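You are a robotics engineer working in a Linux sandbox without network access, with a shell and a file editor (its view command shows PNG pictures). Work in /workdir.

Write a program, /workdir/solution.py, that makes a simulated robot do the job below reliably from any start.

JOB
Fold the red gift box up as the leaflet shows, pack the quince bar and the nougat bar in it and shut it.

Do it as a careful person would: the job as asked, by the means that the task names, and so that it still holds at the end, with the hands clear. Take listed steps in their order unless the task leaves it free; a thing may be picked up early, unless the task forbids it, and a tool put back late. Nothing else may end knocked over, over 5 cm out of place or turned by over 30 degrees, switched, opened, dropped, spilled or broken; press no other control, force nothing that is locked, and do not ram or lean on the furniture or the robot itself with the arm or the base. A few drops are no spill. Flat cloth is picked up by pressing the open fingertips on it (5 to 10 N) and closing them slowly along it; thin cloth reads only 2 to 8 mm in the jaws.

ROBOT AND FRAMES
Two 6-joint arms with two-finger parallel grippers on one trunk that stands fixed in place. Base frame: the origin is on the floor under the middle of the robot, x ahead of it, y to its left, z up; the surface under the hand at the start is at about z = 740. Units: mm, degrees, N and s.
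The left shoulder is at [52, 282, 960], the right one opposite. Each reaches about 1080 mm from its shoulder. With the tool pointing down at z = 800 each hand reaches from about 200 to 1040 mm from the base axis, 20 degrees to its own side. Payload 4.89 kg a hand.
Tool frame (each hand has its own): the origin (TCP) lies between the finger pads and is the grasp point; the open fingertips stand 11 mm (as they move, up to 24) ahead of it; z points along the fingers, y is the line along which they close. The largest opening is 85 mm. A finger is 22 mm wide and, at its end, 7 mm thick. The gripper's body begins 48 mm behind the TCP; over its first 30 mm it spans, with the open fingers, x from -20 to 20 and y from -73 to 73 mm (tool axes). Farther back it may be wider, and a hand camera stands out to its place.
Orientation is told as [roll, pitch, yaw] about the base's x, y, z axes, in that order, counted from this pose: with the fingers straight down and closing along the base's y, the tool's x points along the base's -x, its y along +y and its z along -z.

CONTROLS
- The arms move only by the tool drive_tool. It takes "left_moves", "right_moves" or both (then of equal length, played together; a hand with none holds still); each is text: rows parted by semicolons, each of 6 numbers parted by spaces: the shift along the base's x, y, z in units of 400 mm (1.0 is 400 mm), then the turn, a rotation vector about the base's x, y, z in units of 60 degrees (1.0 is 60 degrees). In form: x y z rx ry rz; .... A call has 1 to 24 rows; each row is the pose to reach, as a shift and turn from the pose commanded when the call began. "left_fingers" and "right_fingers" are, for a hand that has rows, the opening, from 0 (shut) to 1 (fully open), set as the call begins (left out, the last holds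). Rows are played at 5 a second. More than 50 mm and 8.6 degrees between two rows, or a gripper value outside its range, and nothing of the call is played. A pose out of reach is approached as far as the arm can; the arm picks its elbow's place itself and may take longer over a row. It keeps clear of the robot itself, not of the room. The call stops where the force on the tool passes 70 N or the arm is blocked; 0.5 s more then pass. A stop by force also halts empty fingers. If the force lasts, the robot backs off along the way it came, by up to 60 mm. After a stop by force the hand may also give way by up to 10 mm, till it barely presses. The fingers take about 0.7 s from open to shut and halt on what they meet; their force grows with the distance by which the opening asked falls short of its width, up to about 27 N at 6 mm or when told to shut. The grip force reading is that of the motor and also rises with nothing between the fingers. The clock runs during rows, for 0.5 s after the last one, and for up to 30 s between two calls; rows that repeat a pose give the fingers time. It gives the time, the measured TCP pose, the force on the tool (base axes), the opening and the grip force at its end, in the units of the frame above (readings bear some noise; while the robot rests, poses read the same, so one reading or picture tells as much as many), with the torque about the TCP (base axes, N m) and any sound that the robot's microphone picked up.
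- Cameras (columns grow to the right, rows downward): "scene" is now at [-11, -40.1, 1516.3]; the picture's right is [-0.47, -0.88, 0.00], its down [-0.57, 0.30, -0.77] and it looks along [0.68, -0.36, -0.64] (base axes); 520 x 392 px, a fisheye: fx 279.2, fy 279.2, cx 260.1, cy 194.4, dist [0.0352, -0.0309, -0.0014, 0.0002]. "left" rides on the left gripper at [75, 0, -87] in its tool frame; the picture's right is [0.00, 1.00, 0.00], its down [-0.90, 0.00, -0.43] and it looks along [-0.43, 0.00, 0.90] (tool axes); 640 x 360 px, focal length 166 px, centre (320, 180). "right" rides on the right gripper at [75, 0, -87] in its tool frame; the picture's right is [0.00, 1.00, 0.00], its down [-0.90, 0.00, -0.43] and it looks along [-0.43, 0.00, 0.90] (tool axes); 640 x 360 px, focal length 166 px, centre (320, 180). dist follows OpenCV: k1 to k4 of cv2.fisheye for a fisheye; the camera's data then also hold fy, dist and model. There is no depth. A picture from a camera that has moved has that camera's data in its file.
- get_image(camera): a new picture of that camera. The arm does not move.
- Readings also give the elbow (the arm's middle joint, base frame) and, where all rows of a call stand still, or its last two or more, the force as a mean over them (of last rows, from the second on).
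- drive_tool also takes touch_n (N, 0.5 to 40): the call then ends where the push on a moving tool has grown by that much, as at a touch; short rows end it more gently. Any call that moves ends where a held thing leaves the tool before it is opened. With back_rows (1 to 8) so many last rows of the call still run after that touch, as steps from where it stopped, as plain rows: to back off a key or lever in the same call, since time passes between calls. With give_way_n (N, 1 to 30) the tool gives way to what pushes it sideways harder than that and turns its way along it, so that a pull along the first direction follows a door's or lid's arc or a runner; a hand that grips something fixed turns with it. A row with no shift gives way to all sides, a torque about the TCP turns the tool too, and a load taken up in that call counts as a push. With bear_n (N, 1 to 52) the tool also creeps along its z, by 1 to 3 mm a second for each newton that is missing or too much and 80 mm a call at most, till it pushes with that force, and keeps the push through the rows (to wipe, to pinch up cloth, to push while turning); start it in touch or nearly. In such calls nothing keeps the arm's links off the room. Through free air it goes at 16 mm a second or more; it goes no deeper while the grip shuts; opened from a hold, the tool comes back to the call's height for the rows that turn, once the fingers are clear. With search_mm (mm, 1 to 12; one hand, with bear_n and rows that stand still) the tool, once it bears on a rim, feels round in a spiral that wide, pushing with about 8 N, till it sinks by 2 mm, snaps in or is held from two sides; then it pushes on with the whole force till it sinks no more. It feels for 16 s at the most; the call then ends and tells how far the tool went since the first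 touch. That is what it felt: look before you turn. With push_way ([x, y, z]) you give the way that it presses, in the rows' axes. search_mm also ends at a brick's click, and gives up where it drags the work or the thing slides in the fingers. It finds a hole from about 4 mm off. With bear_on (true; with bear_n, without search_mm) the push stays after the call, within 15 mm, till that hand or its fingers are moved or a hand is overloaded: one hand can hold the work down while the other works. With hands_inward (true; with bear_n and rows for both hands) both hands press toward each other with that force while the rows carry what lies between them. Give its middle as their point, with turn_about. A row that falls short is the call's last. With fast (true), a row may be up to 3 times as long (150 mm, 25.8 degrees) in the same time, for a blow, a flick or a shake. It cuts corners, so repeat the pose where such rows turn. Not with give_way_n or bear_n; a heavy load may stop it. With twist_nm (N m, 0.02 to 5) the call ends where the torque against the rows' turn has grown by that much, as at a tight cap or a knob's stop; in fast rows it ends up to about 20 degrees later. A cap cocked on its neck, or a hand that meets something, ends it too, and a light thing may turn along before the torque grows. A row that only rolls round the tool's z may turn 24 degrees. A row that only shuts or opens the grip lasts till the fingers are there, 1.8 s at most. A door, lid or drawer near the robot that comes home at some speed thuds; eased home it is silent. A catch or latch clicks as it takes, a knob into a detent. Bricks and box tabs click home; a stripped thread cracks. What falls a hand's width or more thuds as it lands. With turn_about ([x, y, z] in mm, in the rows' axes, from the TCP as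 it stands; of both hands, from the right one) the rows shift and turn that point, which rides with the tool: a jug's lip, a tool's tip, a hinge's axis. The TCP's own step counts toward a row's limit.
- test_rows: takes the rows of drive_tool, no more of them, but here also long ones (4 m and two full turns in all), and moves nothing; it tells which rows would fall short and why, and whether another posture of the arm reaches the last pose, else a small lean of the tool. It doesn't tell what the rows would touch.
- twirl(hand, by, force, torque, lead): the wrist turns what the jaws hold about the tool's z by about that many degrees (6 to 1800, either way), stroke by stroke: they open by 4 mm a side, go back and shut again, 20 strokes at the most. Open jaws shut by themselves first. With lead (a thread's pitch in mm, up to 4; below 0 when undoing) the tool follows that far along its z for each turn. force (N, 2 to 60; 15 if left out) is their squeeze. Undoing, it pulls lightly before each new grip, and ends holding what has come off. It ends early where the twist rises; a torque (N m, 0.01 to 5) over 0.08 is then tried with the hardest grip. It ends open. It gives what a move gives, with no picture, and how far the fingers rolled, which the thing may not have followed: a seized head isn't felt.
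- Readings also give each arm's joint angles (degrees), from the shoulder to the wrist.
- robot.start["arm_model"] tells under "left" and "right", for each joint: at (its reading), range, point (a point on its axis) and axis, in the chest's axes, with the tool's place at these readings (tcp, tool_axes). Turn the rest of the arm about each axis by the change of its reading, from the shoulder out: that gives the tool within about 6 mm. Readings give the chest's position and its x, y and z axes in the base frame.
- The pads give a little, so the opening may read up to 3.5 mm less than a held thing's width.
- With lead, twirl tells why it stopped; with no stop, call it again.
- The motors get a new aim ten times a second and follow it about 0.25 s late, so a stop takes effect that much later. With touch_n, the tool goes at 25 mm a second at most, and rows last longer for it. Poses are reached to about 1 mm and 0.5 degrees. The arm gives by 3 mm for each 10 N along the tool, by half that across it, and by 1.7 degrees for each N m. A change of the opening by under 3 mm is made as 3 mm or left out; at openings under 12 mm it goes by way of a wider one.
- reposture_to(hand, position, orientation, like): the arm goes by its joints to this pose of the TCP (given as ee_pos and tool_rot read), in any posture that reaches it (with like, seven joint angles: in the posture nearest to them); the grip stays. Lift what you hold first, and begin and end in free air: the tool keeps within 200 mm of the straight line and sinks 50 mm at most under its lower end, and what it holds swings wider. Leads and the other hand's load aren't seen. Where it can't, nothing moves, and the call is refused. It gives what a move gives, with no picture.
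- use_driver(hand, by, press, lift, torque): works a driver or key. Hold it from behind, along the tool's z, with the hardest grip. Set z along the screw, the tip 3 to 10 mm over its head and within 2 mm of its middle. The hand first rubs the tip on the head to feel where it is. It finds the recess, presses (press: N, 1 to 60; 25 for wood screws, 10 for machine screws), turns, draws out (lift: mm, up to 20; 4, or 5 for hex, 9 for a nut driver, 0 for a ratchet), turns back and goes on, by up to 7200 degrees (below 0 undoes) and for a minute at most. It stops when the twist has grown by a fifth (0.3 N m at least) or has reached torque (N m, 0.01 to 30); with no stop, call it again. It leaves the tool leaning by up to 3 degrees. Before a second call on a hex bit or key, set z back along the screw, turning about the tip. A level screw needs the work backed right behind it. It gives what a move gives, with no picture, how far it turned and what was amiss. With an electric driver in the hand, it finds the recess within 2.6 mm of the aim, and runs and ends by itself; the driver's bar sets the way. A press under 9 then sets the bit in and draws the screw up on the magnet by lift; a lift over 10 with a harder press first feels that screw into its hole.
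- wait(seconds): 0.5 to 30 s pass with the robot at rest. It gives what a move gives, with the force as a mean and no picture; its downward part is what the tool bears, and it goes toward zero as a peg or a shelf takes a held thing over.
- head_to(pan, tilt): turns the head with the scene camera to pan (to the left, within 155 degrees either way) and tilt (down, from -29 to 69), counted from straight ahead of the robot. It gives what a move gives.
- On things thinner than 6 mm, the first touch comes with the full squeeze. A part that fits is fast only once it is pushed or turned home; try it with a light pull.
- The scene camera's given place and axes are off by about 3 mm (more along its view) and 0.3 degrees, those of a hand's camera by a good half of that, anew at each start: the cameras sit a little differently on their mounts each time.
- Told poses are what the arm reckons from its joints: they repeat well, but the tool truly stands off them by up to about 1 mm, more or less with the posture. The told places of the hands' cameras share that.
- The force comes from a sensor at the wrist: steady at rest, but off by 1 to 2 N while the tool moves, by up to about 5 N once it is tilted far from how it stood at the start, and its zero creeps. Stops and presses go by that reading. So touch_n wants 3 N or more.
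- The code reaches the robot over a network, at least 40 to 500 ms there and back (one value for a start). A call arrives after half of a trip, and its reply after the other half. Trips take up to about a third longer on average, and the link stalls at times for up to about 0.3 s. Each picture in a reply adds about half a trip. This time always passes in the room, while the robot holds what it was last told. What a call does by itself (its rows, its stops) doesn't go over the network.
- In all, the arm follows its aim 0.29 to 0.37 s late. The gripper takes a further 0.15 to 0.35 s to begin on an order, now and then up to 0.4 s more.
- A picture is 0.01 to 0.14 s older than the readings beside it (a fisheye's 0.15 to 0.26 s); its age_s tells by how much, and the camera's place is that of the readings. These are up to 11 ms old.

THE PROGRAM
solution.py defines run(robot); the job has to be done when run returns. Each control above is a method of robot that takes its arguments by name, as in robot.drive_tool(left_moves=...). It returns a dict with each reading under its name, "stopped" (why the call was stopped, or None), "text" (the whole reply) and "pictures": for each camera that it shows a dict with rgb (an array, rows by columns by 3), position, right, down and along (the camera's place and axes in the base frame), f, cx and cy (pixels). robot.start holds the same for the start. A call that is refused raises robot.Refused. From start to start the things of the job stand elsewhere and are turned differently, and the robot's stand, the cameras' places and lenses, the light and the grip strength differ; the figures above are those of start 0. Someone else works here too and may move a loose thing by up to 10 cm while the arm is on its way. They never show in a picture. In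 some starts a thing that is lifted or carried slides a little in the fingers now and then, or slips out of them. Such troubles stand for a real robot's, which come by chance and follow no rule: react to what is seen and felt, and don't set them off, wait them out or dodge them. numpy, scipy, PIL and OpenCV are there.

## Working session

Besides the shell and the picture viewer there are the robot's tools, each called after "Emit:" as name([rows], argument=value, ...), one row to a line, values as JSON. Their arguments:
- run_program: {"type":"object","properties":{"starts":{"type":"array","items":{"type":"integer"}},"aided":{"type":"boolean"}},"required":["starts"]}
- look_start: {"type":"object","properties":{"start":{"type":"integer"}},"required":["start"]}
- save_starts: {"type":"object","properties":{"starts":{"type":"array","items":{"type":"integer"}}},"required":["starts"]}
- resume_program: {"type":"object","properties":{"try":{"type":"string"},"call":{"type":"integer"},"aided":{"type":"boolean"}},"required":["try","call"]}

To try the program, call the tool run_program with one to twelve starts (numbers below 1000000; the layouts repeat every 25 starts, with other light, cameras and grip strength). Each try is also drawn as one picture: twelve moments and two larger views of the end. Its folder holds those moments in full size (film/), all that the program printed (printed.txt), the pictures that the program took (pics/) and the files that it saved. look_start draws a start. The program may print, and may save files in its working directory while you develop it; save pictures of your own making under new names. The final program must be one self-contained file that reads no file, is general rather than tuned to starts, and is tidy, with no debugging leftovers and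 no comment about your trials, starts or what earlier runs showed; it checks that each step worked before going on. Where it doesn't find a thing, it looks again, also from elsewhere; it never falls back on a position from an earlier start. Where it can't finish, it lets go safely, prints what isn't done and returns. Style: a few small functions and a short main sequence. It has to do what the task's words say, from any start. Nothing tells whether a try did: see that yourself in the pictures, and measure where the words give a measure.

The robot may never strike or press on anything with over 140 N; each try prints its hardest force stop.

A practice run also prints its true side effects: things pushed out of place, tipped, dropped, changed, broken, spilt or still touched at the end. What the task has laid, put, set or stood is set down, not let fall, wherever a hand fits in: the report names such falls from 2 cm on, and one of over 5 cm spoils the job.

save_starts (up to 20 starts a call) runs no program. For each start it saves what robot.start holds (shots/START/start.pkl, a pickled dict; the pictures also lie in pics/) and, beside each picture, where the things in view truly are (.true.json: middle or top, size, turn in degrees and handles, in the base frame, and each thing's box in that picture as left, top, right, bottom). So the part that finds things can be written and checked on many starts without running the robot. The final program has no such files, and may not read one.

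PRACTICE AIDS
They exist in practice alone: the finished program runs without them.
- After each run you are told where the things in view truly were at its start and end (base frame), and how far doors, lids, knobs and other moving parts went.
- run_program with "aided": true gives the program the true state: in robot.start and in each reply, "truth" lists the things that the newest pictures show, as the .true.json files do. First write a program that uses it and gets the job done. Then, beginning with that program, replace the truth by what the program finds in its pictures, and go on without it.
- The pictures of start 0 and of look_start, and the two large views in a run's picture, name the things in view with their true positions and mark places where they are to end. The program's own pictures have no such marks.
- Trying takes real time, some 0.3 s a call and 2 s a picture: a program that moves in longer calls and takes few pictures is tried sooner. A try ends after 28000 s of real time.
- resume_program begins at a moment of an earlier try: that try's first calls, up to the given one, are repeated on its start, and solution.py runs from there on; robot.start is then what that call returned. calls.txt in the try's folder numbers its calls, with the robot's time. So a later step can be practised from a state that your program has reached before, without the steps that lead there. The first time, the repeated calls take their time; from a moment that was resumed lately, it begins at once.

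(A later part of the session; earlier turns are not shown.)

```bash
cd /workdir && cat src/a_base.py src/b_arms.py src/c_vision.py
```

```text
"""Fold the flat gift box, pack the two bars in it and shut it.

Poses are 4x4 matrices. The box frame lies on the table under the middle of the box's base, with x along
the box and y towards the lid. Flaps that lie flat cannot be picked up, so the blank is first slid to the
table's edge, where the fingers get under it. Every crease is bent well past square because it springs back.
"""
from collections import namedtuple
from contextlib import suppress
from functools import partial
from itertools import product

import cv2
import numpy as np
from scipy import ndimage
from scipy.sparse.csgraph import dijkstra
from scipy.spatial.transform import Rotation

RIGHT, LEFT = 1, -1
HANDS = {RIGHT: 'right', LEFT: 'left'}
X, Y, Z = np.eye(3)
TABLE = 740.0
CARD = 1.8


class Trouble(Exception):
    """A step could not be done."""


def check(condition, trouble):
    if not condition:
        raise Trouble(trouble)


# ---------------------------------------------------------------- geometry

def vec(*values):
    return np.array(values, float)


def sin(degrees):
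    return np.sin(np.radians(degrees))


def cos(degrees):
    return np.cos(np.radians(degrees))


def unit(v):
    return v / np.linalg.norm(v, axis=-1, keepdims=True)


def wrap(degrees, period=360):
    return (degrees + period / 2) % period - period / 2


def turn(axis, degrees):
    return Rotation.from_rotvec(np.multiply.outer(np.radians(degrees), axis)).as_matrix()


def pose(axes, origin):
    matrix = np.zeros(np.shape(axes)[:-2] + (4, 4))
    matrix[..., :3, :3], matrix[..., :3, 3], matrix[..., 3, 3] = axes, origin, 1
    return matrix


def hinge(point, axis, degrees):
    axes = turn(axis, degrees)
    return pose(axes, point - axes @ point)


def frame(place):
    """The frame of a thing that stands on the table at (x, y, yaw); takes arrays of places too."""
    place = np.asarray(place, float)
    axes = turn(Z, place[..., 2].ravel()).reshape(place.shape[:-1] + (3, 3))
    return pose(axes, place * (1, 1, 0) + TABLE * Z)


def apply(matrix, points):
    return points @ matrix[..., :3, :3].swapaxes(-1, -2) + matrix[..., None, :3, 3]


def shifted(matrix, shift):
    return pose(np.eye(3), shift) @ matrix


def grid(*ranges):
    return np.stack(np.meshgrid(*ranges, indexing='ij'), -1).reshape(-1, len(ranges))


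def both_ways(span, step):
    count = int(span / step + .5)
    return step * np.arange(-count, count + 1)


# ---------------------------------------------------------------- the blank

def mirrored(corners, x=1, y=1):
    return np.array(corners, float) * (x, y)


def rectangle(x0, x1, y0, y1):
    return np.array([(x0, y0), (x1, y0), (x1, y1), (x0, y1)], float)


def blank_panels():
    """name: (parent, a point of the crease, its axis, corners in the flat blank)"""
    ear = [(88.3, 58.5), (139, 59.5), (140, 98.5), (116, 112.3), (88.3, 114)]
    wing = [(82.5, 119), (95, 121.5), (116, 139), (134.5, 165), (134.5, 202.5), (82.5, 220.5)]
    tuck = [(78.5, 225.5), (78.5, 257), (72, 273), (57, 279.5)]
    inner = [(155.5, -53.5), (215.5, -50.5), (215.5, 50.5), (155.5, 53.5)]
    panels = {'base': (None, None, None, rectangle(-90.5, 90.5, -56, 56)),
              'front': ('base', -56 * Y, -X, rectangle(-88.3, 88.3, -116, -56)),
              'back': ('base', 56 * Y, X, rectangle(-88.3, 88.3, 56, 116)),
              'lid': ('back', 116 * Y, X, rectangle(-82.5, 82.5, 116, 225.5)),
              'tuck': ('lid', 225.5 * Y, X, np.vstack([tuck, mirrored(tuck[::-1], -1)]))}
    for s in HANDS:
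        panels['front ear', s] = ('front', s * 88.3 * X, -s * Y, mirrored(ear, s, -1))
        panels['back ear', s] = ('back', s * 88.3 * X, -s * Y, mirrored(ear, s))
        panels['wing', s] = ('lid', s * 82.5 * X, -s * Y, mirrored(wing, s))
        panels['outer', s] = ('base', s * 90.5 * X, -s * Y, mirrored(rectangle(90.5, 153, -56, 56), s))
        panels['inner', s] = (('outer', s), s * 153 * X, -s * Y, mirrored(inner, s))
    return panels


PANELS = blank_panels()


def border(corners, height, spacing):
    """Points along a level polygon's edges, and their outward normals."""
    following = np.roll(corners, -1, axis=0)
    sense = np.sign(np.sum(corners[:, 0] * following[:, 1] - corners[:, 1] * following[:, 0]))
    points, normals = [], []
    for a, b in zip(corners, following):
        count = max(1, round(np.linalg.norm(b - a) / spacing))
        points += [(*(a + (b - a) * (i + .5) / count), height) for i in range(count)]
        normals += [sense * np.cross(unit(vec(*(b - a), 0)), Z)] * count
    return np.array(points), np.array(normals)


def folding(name, folds):
    """Takes a panel from the flat blank to where it stands with the creases at these angles."""
    parent, point, axis, _ = PANELS[name]
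    if parent is None:
        return np.eye(4)
    return folding(parent, folds) @ hinge(point + Z * CARD / 2, axis, folds.get(name, 0))


def moving_with(creases):
    """The panels that hang on these creases."""
    panels = list(creases)
    for name, (parent, *_) in PANELS.items():
        if parent in panels:
            panels.append(name)
    return panels


BORDERS = {name: border(panel[3], CARD / 2, 8) for name, panel in PANELS.items()}


def box_outline(folds, without=()):
    """Points along the panels' edges and their normals, with the creases at these angles."""
    matrices = {name: folding(name, folds) for name in PANELS if name not in without}
    return (np.vstack([apply(matrix, BORDERS[name][0]) for name, matrix in matrices.items()]),
            np.vstack([BORDERS[name][1] @ matrix[:3, :3].T for name, matrix in matrices.items()]))


# ---------------------------------------------------------------- the arms

SHOULDER = vec(60, -420, 960)
JOINT_RANGES = np.array([(-170, 170), (-95, 112), (2, 164), (-66, 273), (12, 168), (-175, 175)])
HAND_BALLS = np.array([(0, 0, 10), (0, 45, -60), (0, -45, -60), (75, 0, -100), (0, 0, -105), (0, 0, -175)])
BALL_RADII = vec(14, 22, 22, 25, 44, 42, 44, 44, 44, 42, 42, 42, 50, 100, 60, 60)
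BALL_MARGINS = 9 * (np.arange(len(BALL_RADII)) > 4)

# Poses to pass for each hand, finger openings, mm per row, and seconds to stay at the end.
Move = namedtuple('Move', 'paths grip step pause', defaults=({}, 45, 0))


def dot(a, b):
    return np.sum(a * b, -1)


def posture(side, tool):
    """Joint angles for tool poses, the reach to spare in mm, and the middles of balls that cover the arm."""
    flip = vec(1, side, 1)
    ahead, across = tool[..., :3, 2] * flip, tool[..., :3, 0] * flip
    wrist = tool[..., :3, 3] * flip - 242 * ahead - SHOULDER
    radius = np.maximum(np.hypot(wrist[..., 0], wrist[..., 1]), 134)
    q1 = np.arctan2(wrist[..., 1], wrist[..., 0]) - np.arcsin(134 / radius)
    out = np.cos(q1)[..., None] * X + np.sin(q1)[..., None] * Y
    normal = np.cross(Z, out)
    link = unit(np.cross(ahead, normal))
    bend = wrist - 100 * link
    end = bend - 134 * normal
    length = np.linalg.norm(end, axis=-1)
    q3 = np.arccos(np.clip((length ** 2 - 425 ** 2 - 392 ** 2) / (2 * 425 * 392), -1, 1))
    q2 = np.arctan2(dot(end, out), end[..., 2]) - np.arctan2(392 * np.sin(q3), 425 + 392 * np.cos(q3))
    q4 = q2 + q3 + np.pi / 2 - np.arctan2(dot(link, out), link[..., 2])
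    q6 = np.arctan2(-dot(across, np.cross(ahead, link)), -dot(across, link))
    elbow = 425 * (np.sin(q2)[..., None] * out + np.cos(q2)[..., None] * Z)
    upper_arm = [share * elbow + 138 * normal for share in (.92, .6, .35)]
    forearm = [end + share * (elbow - end) for share in (0, .15, .3, .5, 1)]
    balls = np.stack([wrist, bend, *forearm, *upper_arm], -2)
    joints = np.degrees(np.stack([q1, q2, q3, q4, np.arccos(dot(ahead, normal)), q6], -1))
    spare = np.minimum(812 - length, np.hypot(end[..., 0], end[..., 1]) - 145)
    return joints, spare, np.concatenate([apply(tool, HAND_BALLS), (balls + SHOULDER) * flip], -2)


def between(side, start, end, shares):
    """Poses on the straight way; the hand rolls the way round that its last joint allows."""
    swing = Rotation.from_matrix(end[:3, :3] @ start[:3, :3].T).as_rotvec(degrees=True)

    def straight(t):
        return pose(turn(swing, t) @ start[:3, :3], start[:3, 3] + np.outer(t, end[:3, 3] - start[:3, 3]))

    roll = posture(side, straight(np.linspace(0, 1, 13)))[0][:, 5]
    unwind = side * (roll[-1] - np.unwrap(roll, period=360)[-1])
    return straight(shares) @ pose(turn(Z, unwind * shares), 0)


def rows_through(starts, paths, step, twist=8):
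    """Rows for both hands, in step with each other, that lead through the poses of their paths."""
    count = max(map(len, paths.values()), default=1)
    stops = {s: [starts[s], *paths.get(s, [])] for s in HANDS}
    stops = {s: stops[s] + stops[s][-1:] * (count + 1 - len(stops[s])) for s in HANDS}
    rows = {s: [] for s in HANDS}
    for i in range(count):
        needed = 1
        for s in HANDS:
            way = between(s, *stops[s][i:i + 2], np.linspace(0, 1, 9))
            swing = Rotation.from_matrix(way[1:, :3, :3] @ way[:-1, :3, :3].swapaxes(1, 2)).magnitude().max()
            needed = max(needed, np.linalg.norm(way[-1, :3, 3] - way[0, :3, 3]) / step, 8 * np.degrees(swing) / twist)
        for s in HANDS:
            rows[s] += list(between(s, *stops[s][i:i + 2], np.linspace(0, 1, int(needed + .999) + 1)[1:]))
    return rows


class Arms:
    """Drives both hands to absolute poses."""

    def __init__(self, robot):
        self.robot, self.reading, self.clicks = robot, robot.start, 0
        self.told = self.aim = self.let_go = None
        self.take_bearings()

    def take_bearings(self):
        """Counts further moves from where the hands are."""
        self.told = self.aim = self.let_go = {s: self.measured(s) for s in HANDS}

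    def measured(self, side):
        axes = Rotation.from_euler('xyz', self.reading[HANDS[side] + '_tool_rot'], degrees=True).as_matrix()
        return pose(axes * (-1, 1, -1), self.reading[HANDS[side] + '_ee_pos'])

    def width(self, side):
        return self.reading[HANDS[side] + '_gripper_width']

    def pictures(self, *cameras):
        return [self.robot.get_image(camera=camera)['pictures'][camera] for camera in cameras]

    def play(self, moves, base=np.eye(4)):
        for move in moves:
            self.go({s: [base @ p for p in path] for s, path in move.paths.items()}, *move[1:])

    def go(self, paths, grip={}, step=45, pause=0):
        rows = rows_through(self.aim, paths, step)
        rows = {s: rows[s] + rows[s][-1:] * round(pause * 5) for s in HANDS}
        for _ in range(len(rows[LEFT]) // 20 + 6):
            rows = rows_through(self.told, rows, 49, 8.5)
            done = self.send({s: rows[s][:20] for s in HANDS}, grip)
            rows, grip = {s: rows[s][done:] for s in HANDS}, {}
            if not rows[LEFT]:
                return
        raise Trouble('the hands kept stopping')

    def send(self, rows, grip):
        """Plays one call's rows and returns how many of them are done."""
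        order = {HANDS[s] + '_fingers': width / 85 for s, width in grip.items()}
        for s, hand in HANDS.items():
            poses, told = np.array(rows[s]), self.told[s]
            turns = Rotation.from_matrix(poses[:, :3, :3] @ told[:3, :3].T).as_rotvec(degrees=True)
            table = np.hstack([(poses[:, :3, 3] - told[:3, 3]) / 400, turns / 60])
            order[hand + '_moves'] = ';'.join(' '.join(f'{v:.5f}' for v in row) for row in table)
        self.reading = self.robot.drive_tool(**order)
        text, stopped = self.reading['text'], self.reading['stopped']
        if 'would meet' in text and not stopped:
            stopped = 'an arm was in its own way'
        self.clicks += text.count('click')
        self.aim = {s: rows[s][-1] for s in HANDS}
        self.told = {s: self.measured(s) if stopped or f'{hand} hand out of reach' in text else self.aim[s]
                     for s, hand in HANDS.items()}
        if stopped and 'left the tool' in text:
            self.let_go = self.told
            return int(text.split('in row ')[1].split()[0]) - 1
        if stopped or any(np.linalg.norm((self.told[s] - self.aim[s])[:3, 3]) > 20 for s in HANDS):
            self.aim = dict(self.told)
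            raise Trouble(stopped or 'a pose was out of reach')
        return len(rows[LEFT])


# ---------------------------------------------------------------- seeing

def sample(picture, image, points):
    """The image's values where these points show in the picture; NaN where they do not."""
    axes = np.array([picture['right'], picture['down'], picture['along']])
    x, y, z = np.moveaxis((points - picture['position']) @ axes.T, -1, 0)
    if picture.get('model') == 'fisheye':
        radius = np.hypot(x, y) + 1e-9
        angle = np.minimum(np.arctan2(radius, z), 1.4)
        scale = angle * np.polyval([*picture['dist'][::-1], 1], angle ** 2) / radius
    else:
        scale = 1 / np.maximum(z, 1e-3)
    row = picture['cy'] + picture.get('fy', picture['f']) * y * scale - .5
    column = picture['cx'] + picture['f'] * x * scale - .5
    return ndimage.map_coordinates(image, [row, column], order=1, cval=np.nan)


def tinted(pictures, tint):
    """Each picture with how much of a tint its pixels have; the black grippers are left unknown."""
    views = []
    for picture in pictures:
        rgb = cv2.GaussianBlur(picture['rgb'].astype(np.float32), (0, 0), .8)
        light = rgb.max(axis=2)
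        image = tint(*np.moveaxis(rgb, 2, 0) / (light + 10))
        image[(light < .22 * np.percentile(light, 85)) & (np.ptp(rgb, axis=2) < .4 * (light + 10))] = np.nan
        views.append((picture, image))
    return views


def red(r, g, b):
    return np.clip((r - g - np.maximum(g - b, 0)) / .4, 0, 1)


def yellow(r, g, b):
    return np.clip((np.minimum(r, g * 1.2) - b - .15) / .45, 0, 1)


def green(r, g, b):
    return np.clip((g - r) / .35, 0, 1)


def greenish(r, g, b):
    return g / (r + .02)


def pale(r, g, b):
    return np.clip((b - .3) / .4, 0, 1)


def contrast(views, outline, frames, depth):
    """For each frame, by how much the tint falls across the outline, as a mean over its points."""
    points, normals = outline
    reach = normals * depth * np.resize([1, .35, .7], len(points))[:, None]
    inside, outside = apply(frames, points - reach), apply(frames, points + reach)
    return sum(np.nan_to_num(sample(*view, inside) - sample(*view, outside)).mean(-1) for view in views)


def fit(views, outline, guess, span, swing, step, leads=1):
    """The place (x, y, yaw) round the guess where the outline fits best, and its contrast there."""
    per_mm = 45 / np.linalg.norm(outline[0][:, :2], axis=1).max()
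    places = guess + grid(both_ways(span, step), both_ways(span, step), both_ways(swing, step * per_mm))
    some = tuple(part[::4 if step > 6 else 1] for part in outline)
    scores = np.concatenate([contrast(views, some, frame(chunk), max(4, 1.3 * step))
                             for chunk in np.array_split(places, len(places) // 2000 + 1)])
    if step < .6:
        return places[scores.argmax()], scores.max()
    fits = []
    for _ in range(leads):
        lead = places[scores.argmax()]
        fits.append(fit(views, outline, lead, 1.3 * step, 1.3 * step * per_mm, step / 3))
        scores[np.linalg.norm((places - lead) / (1, 1, per_mm), axis=1) < 3 * step] = -1
    return max(fits, key=lambda found: found[1])


Bar = namedtuple('Bar', 'name length width height tint slot')
BARS = Bar('quince bar', 95, 40, 18, yellow, -27), Bar('nougat bar', 90, 36, 17, green, 30)
BOARD = 8


def bar_outline(bar, floor):
    """The bar's upper and lower edges, and those of its white label."""
    corners = rectangle(-.5, .5, -.5, .5) * (bar.length, bar.width)
    label = border(corners * (.6, .8), floor + bar.height, 3)
    parts = border(corners, floor + bar.height, 6), border(corners, floor, 6), (label[0], -label[1])
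    return tuple(map(np.vstack, zip(*parts)))


def find_edge(pictures, box, yaw=None):
    """The table's edge between the robot and the box, as a place with y pointing onto the table."""
    views = tinted(pictures, pale)
    line = np.outer(both_ways(330, 10), X), np.tile(-Y, (67, 1))
    yaws, distances = grid(np.arange(-160, -20, 1.) if yaw is None else [yaw], np.arange(-30, 400, 5.)).T
    places = np.stack([box[0] + distances * sin(yaws), box[1] - distances * cos(yaws), yaws], -1)
    return fit(views, line, places[contrast(views, line, frame(places), 10).argmax()], 4, 1.5, 2)
```

```bash
cd /workdir && cat src/d_room.py src/e_moves.py
```

```text
# ---------------------------------------------------------------- the room

class Room:
    """The table top and what else stands on it, from one picture, as maps of distances."""
    CELL, CORNER, SHAPE = 10, vec(100, -800), (130, 160)
    LOW, TALL = 28, 280

    def __init__(self, picture, box, edge, bars):
        cells = self.CORNER + self.CELL * grid(*map(np.arange, self.SHAPE)).reshape(*self.SHAPE, 2)
        points = np.dstack([cells, np.full(self.SHAPE, TABLE)])
        hue, card = (sample(*tinted([picture], tint)[0], points) for tint in (greenish, red))
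        beyond = apply(np.linalg.inv(frame(edge)), points)[..., 1] > 0
        round_blank = self.hull((apply(frame(box), box_outline({})[0])[:, :2] - self.CORNER) / self.CELL)
        blank = ndimage.binary_dilation(ndimage.binary_dilation(round_blank) & (card > .4))
        near = ndimage.binary_dilation(round_blank, iterations=8) & ~round_blank & beyond
        bare = (np.abs(hue / np.nanmedian(hue[near]) - 1.04) < .1) & beyond
        patches = ndimage.label(ndimage.binary_opening(bare, iterations=2))[0]
        top = self.hull(np.argwhere(np.isin(patches, patches[near & (patches > 0)]) | blank & beyond))
        things = ndimage.binary_erosion(top, iterations=2) & ~bare & ~blank
        things = ndimage.binary_opening(things, np.ones((3, 3)))
        board = np.linalg.norm(cells - np.mean(bars, 0)[:2], axis=-1) < 150
        self.maps = {'low': self.distances(self.hull(np.argwhere(things & board))), 'tall': self.distances(things & ~board),
                     'rim': self.distances(beyond & ~top)}
        self.edge = edge

    def hull(self, cells):
        corners = cv2.convexHull(np.round(cells[:, ::-1]).astype(np.int32))
        return cv2.fillConvexPoly(np.zeros(self.SHAPE, np.uint8), corners, 1) > 0

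    def distances(self, mask):
        mask[0, 0] = True
        return self.CELL * np.where(mask, .5 - ndimage.distance_transform_edt(mask),
                                    ndimage.distance_transform_edt(~mask) - .5)

    def distance(self, name, points):
        cells = np.moveaxis((points[..., :2] - self.CORNER) / self.CELL, -1, 0)
        return ndimage.map_coordinates(self.maps[name], cells, order=1, mode='nearest')

    def inland(self, points):
        """How far points lie inside the table's edges."""
        edge = frame(self.edge)
        return np.minimum((points - edge[:3, 3]) @ edge[:3, 1], self.distance('rim', points))

    def gap(self, points):
        """How far points are from the other things on the table."""
        height = points[..., 2] - TABLE
        return np.minimum(np.maximum(self.distance('low', points), height - self.LOW),
                          np.maximum(self.distance('tall', points), height - self.TALL))

    def leeway(self, tools, box=None):
        """The least room in mm that the hands have at these poses: in reach, joints and clearance.

        Where a box's frame is given, the arms also have to clear its upright lid.
        """
        rooms, balls = [], []
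        for side, poses in tools.items():
            joints, spare, middles = posture(side, poses)
            travel = np.ptp(JOINT_RANGES, axis=1) / 2 - np.abs(wrap(joints - JOINT_RANGES.mean(1)))
            over_table = np.maximum(middles[..., 2] - TABLE, -self.inland(middles))
            rooms += [spare, 3 * travel.min(-1), (self.gap(middles) - BALL_RADII).min(-1),
                      (over_table - BALL_RADII)[..., 4:].min(-1)]
            if box is not None:
                off_lid = np.maximum(np.abs(apply(np.linalg.inv(box), middles) - 56 * Y) - (110, 10, 224), 0)
                rooms.append((np.linalg.norm(off_lid, axis=-1) - BALL_RADII)[..., 6:].min(-1))
            balls.append(middles.astype(np.float32))
        if len(balls) == 2:
            apart = np.linalg.norm(balls[0][..., :, None, :] - balls[1][..., None, :, :], axis=-1)
            radii = BALL_RADII + BALL_MARGINS
            rooms.append((apart - radii - radii[:, None]).min((-1, -2)))
        return np.min(rooms, 0)

    def leeway_for(self, moves, places):
        """For each place of the box, the least room that the hands have in these moves."""
        stops = [{s: watch(s) for s in HANDS}]
        for move in moves:
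            for i in range(max(map(len, move.paths.values()), default=0)):
                stop = {**stops[-1], **{s: path[min(i, len(path) - 1)] for s, path in move.paths.items()}}
                if any(np.abs(stop[s] - stops[-1][s]).max() > 80 for s in HANDS):
                    halfway = {s: (stop[s] + stops[-1][s]) / 2 for s in HANDS}
                    stops.append({s: pose(pointing(m[:3, 2], stop[s][:3, 0]), m[:3, 3]) for s, m in halfway.items()})
                stops.append(stop)
        tools = {s: np.array([stop[s] for stop in stops]) for s in HANDS}
        return np.array([self.leeway({s: box @ tools[s] for s in HANDS}, box).min() for box in frame(places)])

# ---------------------------------------------------------------- motions, in the box frame

def tip(width):
    """How far the fingertips stand ahead of the grasp point at this opening."""
    return np.interp(width, [0, 25, 40, 55, 70, 85], [24, 24, 22.6, 20.1, 16.4, 11])


def pointing(ahead, camera):
    """Axes of a hand whose fingers point ahead, with its camera to the given side."""
    ahead = unit(ahead)
    across = unit(camera - ahead * (camera @ ahead))
    return np.array([across, np.cross(ahead, across), ahead]).T


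def lean(x, y, camera):
    """Axes of a hand that points down and leans by x and y per unit of height."""
    return pointing(-vec(x, y, 1), camera)


def tool(point, axes, pad=(0, 0, 24)):
    """The pose that puts a point of the hand, by default its shut fingertips, at the point."""
    return pose(axes, vec(*point) - axes @ vec(*pad))


def touching(point, normal, axes, width=0):
    """The pose in which the foremost corner of the fingertips touches a face near the point."""
    return tool(point + normal * (np.abs(normal @ axes) @ (11, 7 + width / 2, 0)), axes, (0, 0, tip(width)))


def watch(side):
    """Where a hand waits, with the whole box in its camera's view."""
    return pose(lean(side * .43, -.38, vec(side * .75, -.66, 0)), (side * 114, -100, 202))


def home(side, *via):
    return Move({side: [*via, watch(side)]})


def aside(side):
    return Move({side: [shifted(watch(side), (side * 110, 0, 10))]})


SEATS = {'wing': (120.5, 122, 15, 4.5), 'back': (152.5, 64.5, 11, 11),
         'front': (152.5, -64.5, 11, -11), 'lid': (94.5, 228.5, 11, 11)}
SEAT_PAIRS = [('wing', 'wing'), ('wing', 'front'), ('front', 'wing'), ('back', 'front'), ('front', 'back'),
              ('lid', 'front'), ('front', 'lid')]
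CAGES = [{RIGHT: (right, way, way * a), LEFT: (left, -way, -way * b)}
         for (right, left), way, a, b in product(SEAT_PAIRS, (1, -1), (1, -1), (1, -1))]


def seat_pose(seat, height, out=0):
    """A shut finger that stands in, or a little out of, an inner corner of the blank's outline."""
    name, end, camera = seat
    x, y, out_x, out_y = SEATS[name]
    return tool((end * (x + out * out_x), y + out * out_y, height), lean(0, 0, camera * X))


def behind_back(angle, yaw=0, gap=0, base=np.eye(4), side=RIGHT):
    """The fingertips behind the back wall, which stands at this angle to the table.

    Where the box's yaw turns a low wall away from the robot, the hand comes more from the side to reach it.
    """
    away = np.interp(yaw, [-135, -90], [0, 1]) * np.interp(angle, [52, 72], [1, 0])
    slope = np.interp(angle, [45, 50, 60, 70, 90], [2.1, 1.8, 1.4, 1.15, 1]) * (1 - .2 * away)
    axes, normal = lean(side * (1.15 + away), slope, Z) @ turn(Z, -side * 15), vec(0, -sin(angle), cos(angle))
    foot = base[:3] @ (side * np.interp(angle, [55, 80], [79, 72]), 56, 1, 1)
    return tool(foot + 49 * vec(0, cos(angle), sin(angle)) - (1 + gap) * normal, axes,
                (11 * np.sign(axes[:, 0] @ normal), 7 * np.sign(axes[:, 1] @ normal), 24))


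def way_behind(angle, yaw=0, base=np.eye(4), side=RIGHT):
    """From the waiting place round the wing to behind the back wall."""
    near = behind_back(angle, yaw, 9, base, side)
    beside = shifted(near, (side * 110, 5, 15))
    return [tool((side * 200, 20, 160), lean(side, .4, vec(side * .3, -1, 1))), beside, near]


def raise_back(yaw, edge):
    """The open left hand rocks the blank on the table's edge, so that the right gets behind the back wall."""
    def rocked(angle):
        return edge @ hinge(0 * X, X, angle) @ np.linalg.inv(edge)

    def clamp(angle, height):
        return rocked(angle) @ tool((30, -58, height), lean(0, 0, -X), (0, 0, tip(85)))

    entry, shares = way_behind(44, yaw, rocked(42)), np.linspace(0, 1, 10)
    yield Move({RIGHT: entry[:1]}, {RIGHT: 0, LEFT: 85})
    yield Move({LEFT: [clamp(0, 60), clamp(0, 8)]})
    yield Move({LEFT: [clamp(0, -1.5)]}, step=4)
    yield Move({LEFT: [clamp(angle, -1.5) for angle in range(5, 46, 5)]}, pause=.2)
    yield Move({RIGHT: entry[1:]})
    yield Move({LEFT: [clamp(45 * (1 - t), -1.5 - 5 * t) for t in shares],
                RIGHT: [behind_back(46 + 24 * t, yaw, 0, rocked(42 * (1 - t))) for t in shares]})
    yield Move({RIGHT: [behind_back(angle, yaw) for angle in (80, 90, 100, 113)]}, pause=10)
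    yield Move({RIGHT: [behind_back(angle, yaw) for angle in (95, 80, 68, 56)] + way_behind(56, yaw)[::-1]})
    yield Move({LEFT: [clamp(0, 10)]}, step=10)
    yield home(LEFT, clamp(0, 70))
    yield home(RIGHT)


def crease_back(yaw, now, end):
    """The left fingertips hold the base down, from so low that the lid passes over them."""
    def on_base(height):
        return tool((35, -15, height), lean(0, -2.3, -Y), (11, 0, 24))

    entry = way_behind(now, yaw)
    yield Move({RIGHT: entry[:1]}, {LEFT: 0, RIGHT: 0})
    yield Move({LEFT: [on_base(70), on_base(9)]})
    yield Move({LEFT: [on_base(-4.5)]}, step=5)
    yield Move({RIGHT: entry[1:]})
    yield Move({RIGHT: [behind_back(angle, yaw) for angle in np.linspace(now, end, 10)]}, pause=15)
    yield Move({RIGHT: [behind_back(angle, yaw) for angle in np.linspace(end, 88, 6)] + way_behind(85, yaw)[::-1]})
    yield home(LEFT, on_base(70))
    yield home(RIGHT)


def under_front(angle, radius=50):
    point = 62, -56 - radius * cos(angle) - sin(angle), 1 + radius * sin(angle) - cos(angle)
    return tool(point, lean(-.4, -1.19, -Y), (-11, 0, 24))


def crease_front(now, end):
    """The right fingertips hold a side wall down; the left lift the front wall from below the table's edge."""
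    def on_strip(height):
        return tool((138, 20, height), lean(.5, 0, X), (11, 0, 24))

    yield Move({RIGHT: [on_strip(70), on_strip(9)]}, {RIGHT: 0})
    yield Move({RIGHT: [on_strip(-7)]}, step=5)
    yield Move({LEFT: [under_front(50, 130), under_front(20, 85), under_front(now - 9, 82)]}, {LEFT: 0})
    yield Move({LEFT: [under_front(now - 12)]}, step=15)
    yield Move({LEFT: [under_front(angle) for angle in np.linspace(now, end, 11)]}, pause=15)
    yield home(LEFT, *[under_front(angle) for angle in np.linspace(end, 60, 6)], under_front(50, 110))
    yield home(RIGHT, on_strip(70))


def on_wall(side, height=33):
    """The fingers astride the front wall, by which a hand holds the box."""
    return tool((side * (30 + height / 2), -56, height), lean(side * .5, 0, side * X))


def take_wall(side):
    yield Move({side: [on_wall(side, 100), on_wall(side)]}, {side: 45})
    yield Move({}, {side: 0}, pause=.6)


def leave_wall(side):
    yield Move({}, {side: 45}, pause=.4)
    yield home(side, on_wall(side, 100))


EAR_PATHS = {1: np.array([(-45, 48, 1.1, 0), (0, 44, 1.1, -.1), (45, 40, .9, -.35), (90, 36, .5, -.42), (145, 36, .2, -.45)]),
             -1: np.array([(-45, 45, .3, -.3), (20, 40, .3, -.1), (90, 36, .2, 0), (145, 38, .1, 0)])}


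def fold_ear(side, wall, end):
    """A shut finger sweeps an ear of the back wall (1) or of the front wall (-1) round into the box."""
    def at(angle, height=14, out=0):
        radius, x, y = (np.interp(angle, EAR_PATHS[wall][:, 0], column) for column in EAR_PATHS[wall][:, 1:].T)
        point = side * (88.3 + (radius + out) * cos(angle)), wall * (56 - (radius + out) * sin(angle)), height
        return tool(point, lean(side * x, y, -Y))

    approach = [at(15, 110, 55), at(-45, 70, 35)] if wall > 0 else [at(-45, 90)]
    yield Move({side: approach + [at(-45)]}, {side: 0})
    yield Move({side: [at(angle) for angle in np.linspace(-45, end, 12)]}, pause=1)
    yield Move({side: [at(angle) for angle in np.linspace(end, 50, 6)] + [at(45, 85, 15)]})


def view_ears(side):
    return Move({side: [tool((side * 200, 70, 110), lean(side, -.1, -Y))]}, pause=.2)


def right_back(side):
    """Brings the back wall upright again; when it leans back, its ears keep the side walls from closing."""
    yield Move({side: way_behind(72, side=side)}, {side: 0})
    yield Move({side: [behind_back(angle, side=side) for angle in (80, 90, 97)]}, step=15, pause=2)
    yield home(side, *way_behind(82, side=side)[::-1])


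def at_side(side, x, z, slope, width=0):
    """The inner fingertip at x and z beside or over a side wall."""
    axes = lean(side * slope, 0, -Y)
    return tool((side * x, -12, z), axes, (0, -width / 2 * np.sign(axes[0, 1] * side), tip(width)))


def raise_side(side):
    """The holding hand tips the box so that a finger gets under the side wall and raises it."""
    def rolled(angle):
        return hinge(-side * 92 * X, Y, -side * angle) @ on_wall(-side)

    at = partial(at_side, side)
    arc = [at(90.5 + r * cos(a), r * sin(a), slope)
           for r, a, slope in ((100, 32, .8), (97, 50, .75), (95, 65, .65), (95, 78, .5))]
    yield Move({side: [at(232, 100, .5)]}, {side: 0})
    yield Move({side: [at(232, 70, .55), at(228, 30, .6)], -side: [rolled(7), rolled(14)]})
    yield Move({side: [at(188, 24, .75), *arc], -side: [rolled(14), rolled(4), rolled(0)]}, step=25)
    yield Move({side: [at(110, 95, .36, 50)]}, {side: 50}, pause=.4)
    yield Move({side: [at(85, 100, .36, 50), at(62, 92, .36, 50), at(50, 68, .36, 50)]}, step=20)


def catch_side(side):
    """Gets astride a side wall that has sprung half open, and stands it up."""
    at = partial(at_side, side)
    yield Move({side: [at(130, 150, 1, 85), at(75, 94, 1, 85)]}, {side: 85})
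    yield Move({side: [at(34, 104, 1, 85)]}, step=15)
    yield Move({side: [at(58, 80, 1, 50)]}, {side: 50}, pause=.4)
    yield Move({side: [at(50, 68, .5, 50)]}, step=15)


def tuck_side(side):
    """Turns the inner wall down over the ears."""
    yield Move({side: [at_side(side, 50, 45, .3, 50), at_side(side, 53, 28, .1, 50)]}, step=20)
    yield Move({side: [at_side(side, 70, 22, 0, 28)]}, {side: 28}, pause=.4)


def squeeze_side(side):
    """Squeezes the inner wall against the outer one and draws it down, its tabs into their slots."""
    yield Move({side: [at_side(side, 88.5, 22, 0)]}, {side: 28}, pause=.2)
    yield Move({}, {side: 0}, pause=1)
    yield Move({side: [at_side(side, 88.5, 11, 0)]}, step=4, pause=.4)


def above_side(side):
    yield Move({}, {side: 28}, pause=.4)
    yield Move({side: [at_side(side, 88.5, 90, 0)]})


def press_side(side, depth):
    """Presses on the top of a side wall to drive its tabs home."""
    yield Move({}, {side: 0}, pause=.4)
    yield Move({side: [at_side(side, 88, 68, 0)]})
    yield Move({side: [at_side(side, 88, 62 - depth, 0)]}, step=4, pause=.6)
    yield Move({side: [at_side(side, 88, 90, 0)]}, step=15)


GRIP_HEIGHT, CARRY_HEIGHT = 6, 82


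def over_bar(bar, height, ahead=0):
    """The fingers round a bar that lies along x, their tips at this height."""
    return tool((ahead, 0, height), lean(-.2, 0, -X), (0, 0, tip(bar.width)))


def over_slot(bar, height, ahead=0):
    """The same where the bar is to lie, across the box."""
    return pose(turn(Z, 90), (bar.slot, 1, 0)) @ over_bar(bar, height, ahead)


def gate(height):
    """A pose beside the box, by which the right hand gets round the open lid."""
    return tool((220, -60, height), lean(0, -.2, -Y))


def take_bar(bar, floor):
    yield Move({RIGHT: [over_bar(bar, 40)]}, {RIGHT: bar.width + 24})
    yield Move({RIGHT: [over_bar(bar, floor + GRIP_HEIGHT)]}, step=8, pause=.2)
    yield Move({}, {RIGHT: bar.width - 8}, pause=.6)
    yield Move({RIGHT: [over_bar(bar, CARRY_HEIGHT)]}, step=15)


def set_bar_down(bar, floor):
    yield Move({RIGHT: [over_bar(bar, CARRY_HEIGHT), over_bar(bar, 30)]}, step=20)
    yield Move({RIGHT: [over_bar(bar, floor + GRIP_HEIGHT)]}, step=6, pause=.2)


def bring_bar(bar):
    yield Move({RIGHT: [gate(CARRY_HEIGHT), over_slot(bar, CARRY_HEIGHT, -15), over_slot(bar, CARRY_HEIGHT)]}, step=35)


def put_bar(bar, slid=0):
    yield Move({RIGHT: [over_slot(bar, CARRY_HEIGHT, -slid), over_slot(bar, 24, -slid)]}, step=20)
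    yield Move({RIGHT: [over_slot(bar, CARD + GRIP_HEIGHT, -slid)]}, step=6, pause=.2)
    yield Move({}, {RIGHT: bar.width + 6}, pause=.4)
    yield Move({RIGHT: [over_slot(bar, 60, -slid), over_slot(bar, 110, -20)]}, step=30)


def fold_tuck(side, end=116):
    def at(angle, x=63):
        axes = turn(X, angle) @ pointing(-side * X, Z)
        return tool(vec(side * x, 56, 170.5) + turn(X, angle) @ (38 * Z), axes)

    yield Move({side: [at(0, 135), at(0)]}, {side: 50})
    yield Move({}, {side: 0}, pause=.6)
    yield Move({side: [at(angle) for angle in np.linspace(0, end, 7)]}, pause=.2)
    yield Move({side: [at(90), at(62)]})
    yield Move({}, {side: 25}, pause=.4)
    yield Move({side: [at(62, 160)]})


def fold_wing(side):
    """One finger turns the wing in, and then both squeeze it flat against the lid."""
    def at(x, y, width=55):
        return tool((side * x, y + width / 2, 112), lean(side * 1.43, 0, side * X), (0, 0, tip(width)))

    yield Move({side: [at(175, 30), at(165, 84), at(120, 84)]}, {side: 55})
    yield Move({side: [at(120, 62), at(112, 40), at(98, 28), at(78, 24), at(54, 28)]}, step=20)
    yield Move({side: [at(54, 54.5, 0)]}, {side: 0}, pause=.8)
    yield Move({}, {side: 55}, pause=.4)
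    yield home(side, at(80, 26), at(140, 26))


def over_lid(y, z, tilt):
    """The open left hand, leaning back, with its rear fingertip at y and z and its front one on the lid."""
    axes = turn(X, -tilt) @ lean(0, 0, -X)
    return tool((0, y, z), axes, (0, 42.5 * np.sign(axes[1, 1]), tip(85)))


def shut_lid():
    """The left hand pushes the lid down and backs the box; the right stops it in front, then steers the tuck in.

    The tuck is bent no further than it has to be, since its spring against the front wall keeps the lid shut.
    """
    def on_tuck(lid, angle, radius=36):
        point = vec(0, 56, 61) + turn(X, lid) @ (109.5 * Z) + turn(X, lid + angle) @ (0, 1, radius)
        return touching(point, turn(X, lid + angle) @ Y, lean(0, -1.19, -Y), 50)

    def in_front(y, z):
        return touching(vec(0, y, z), -Y, lean(0, -1.19, -Y), 50)

    behind = over_lid(172, 130, 15)
    yield Move({LEFT: [shifted(behind, (-170, -120, 30)), shifted(behind, -130 * X), behind]}, {LEFT: 85, RIGHT: 50})
    yield Move({RIGHT: [in_front(-110, 75), in_front(-72, 40)]})
    yield Move({RIGHT: [in_front(-60, 40)]}, step=5)
    yield Move({LEFT: [over_lid(115, 92, 30), over_lid(72, 51, 45)]}, step=15)
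    yield Move({LEFT: [over_lid(56, 50, 42)]}, step=5, pause=1)
    yield Move({RIGHT: [in_front(-112, 60), in_front(-112, 142), in_front(-75, 142)]}, step=20)
    yield Move({RIGHT: [on_tuck(53, angle) for angle in (60, 75, 90, 105, 118)]}, step=10)
    yield Move({LEFT: [over_lid(56, 50, tilt) for tilt in (36, 30, 26)],
                RIGHT: [on_tuck(59.5, 118, 30), on_tuck(66, 114, 23), on_tuck(70, 106, 17)]}, step=4)
    yield Move({RIGHT: [in_front(-110, 110)]}, step=20)
    yield Move({LEFT: [over_lid(57, 50, tilt) for tilt in (21, 16, 10, 4)]}, step=4, pause=8)
    yield Move({LEFT: [over_lid(62, 56, 10), over_lid(66, 100, 10)]}, step=8)
    yield Move({s: [watch(s)] for s in HANDS})
```

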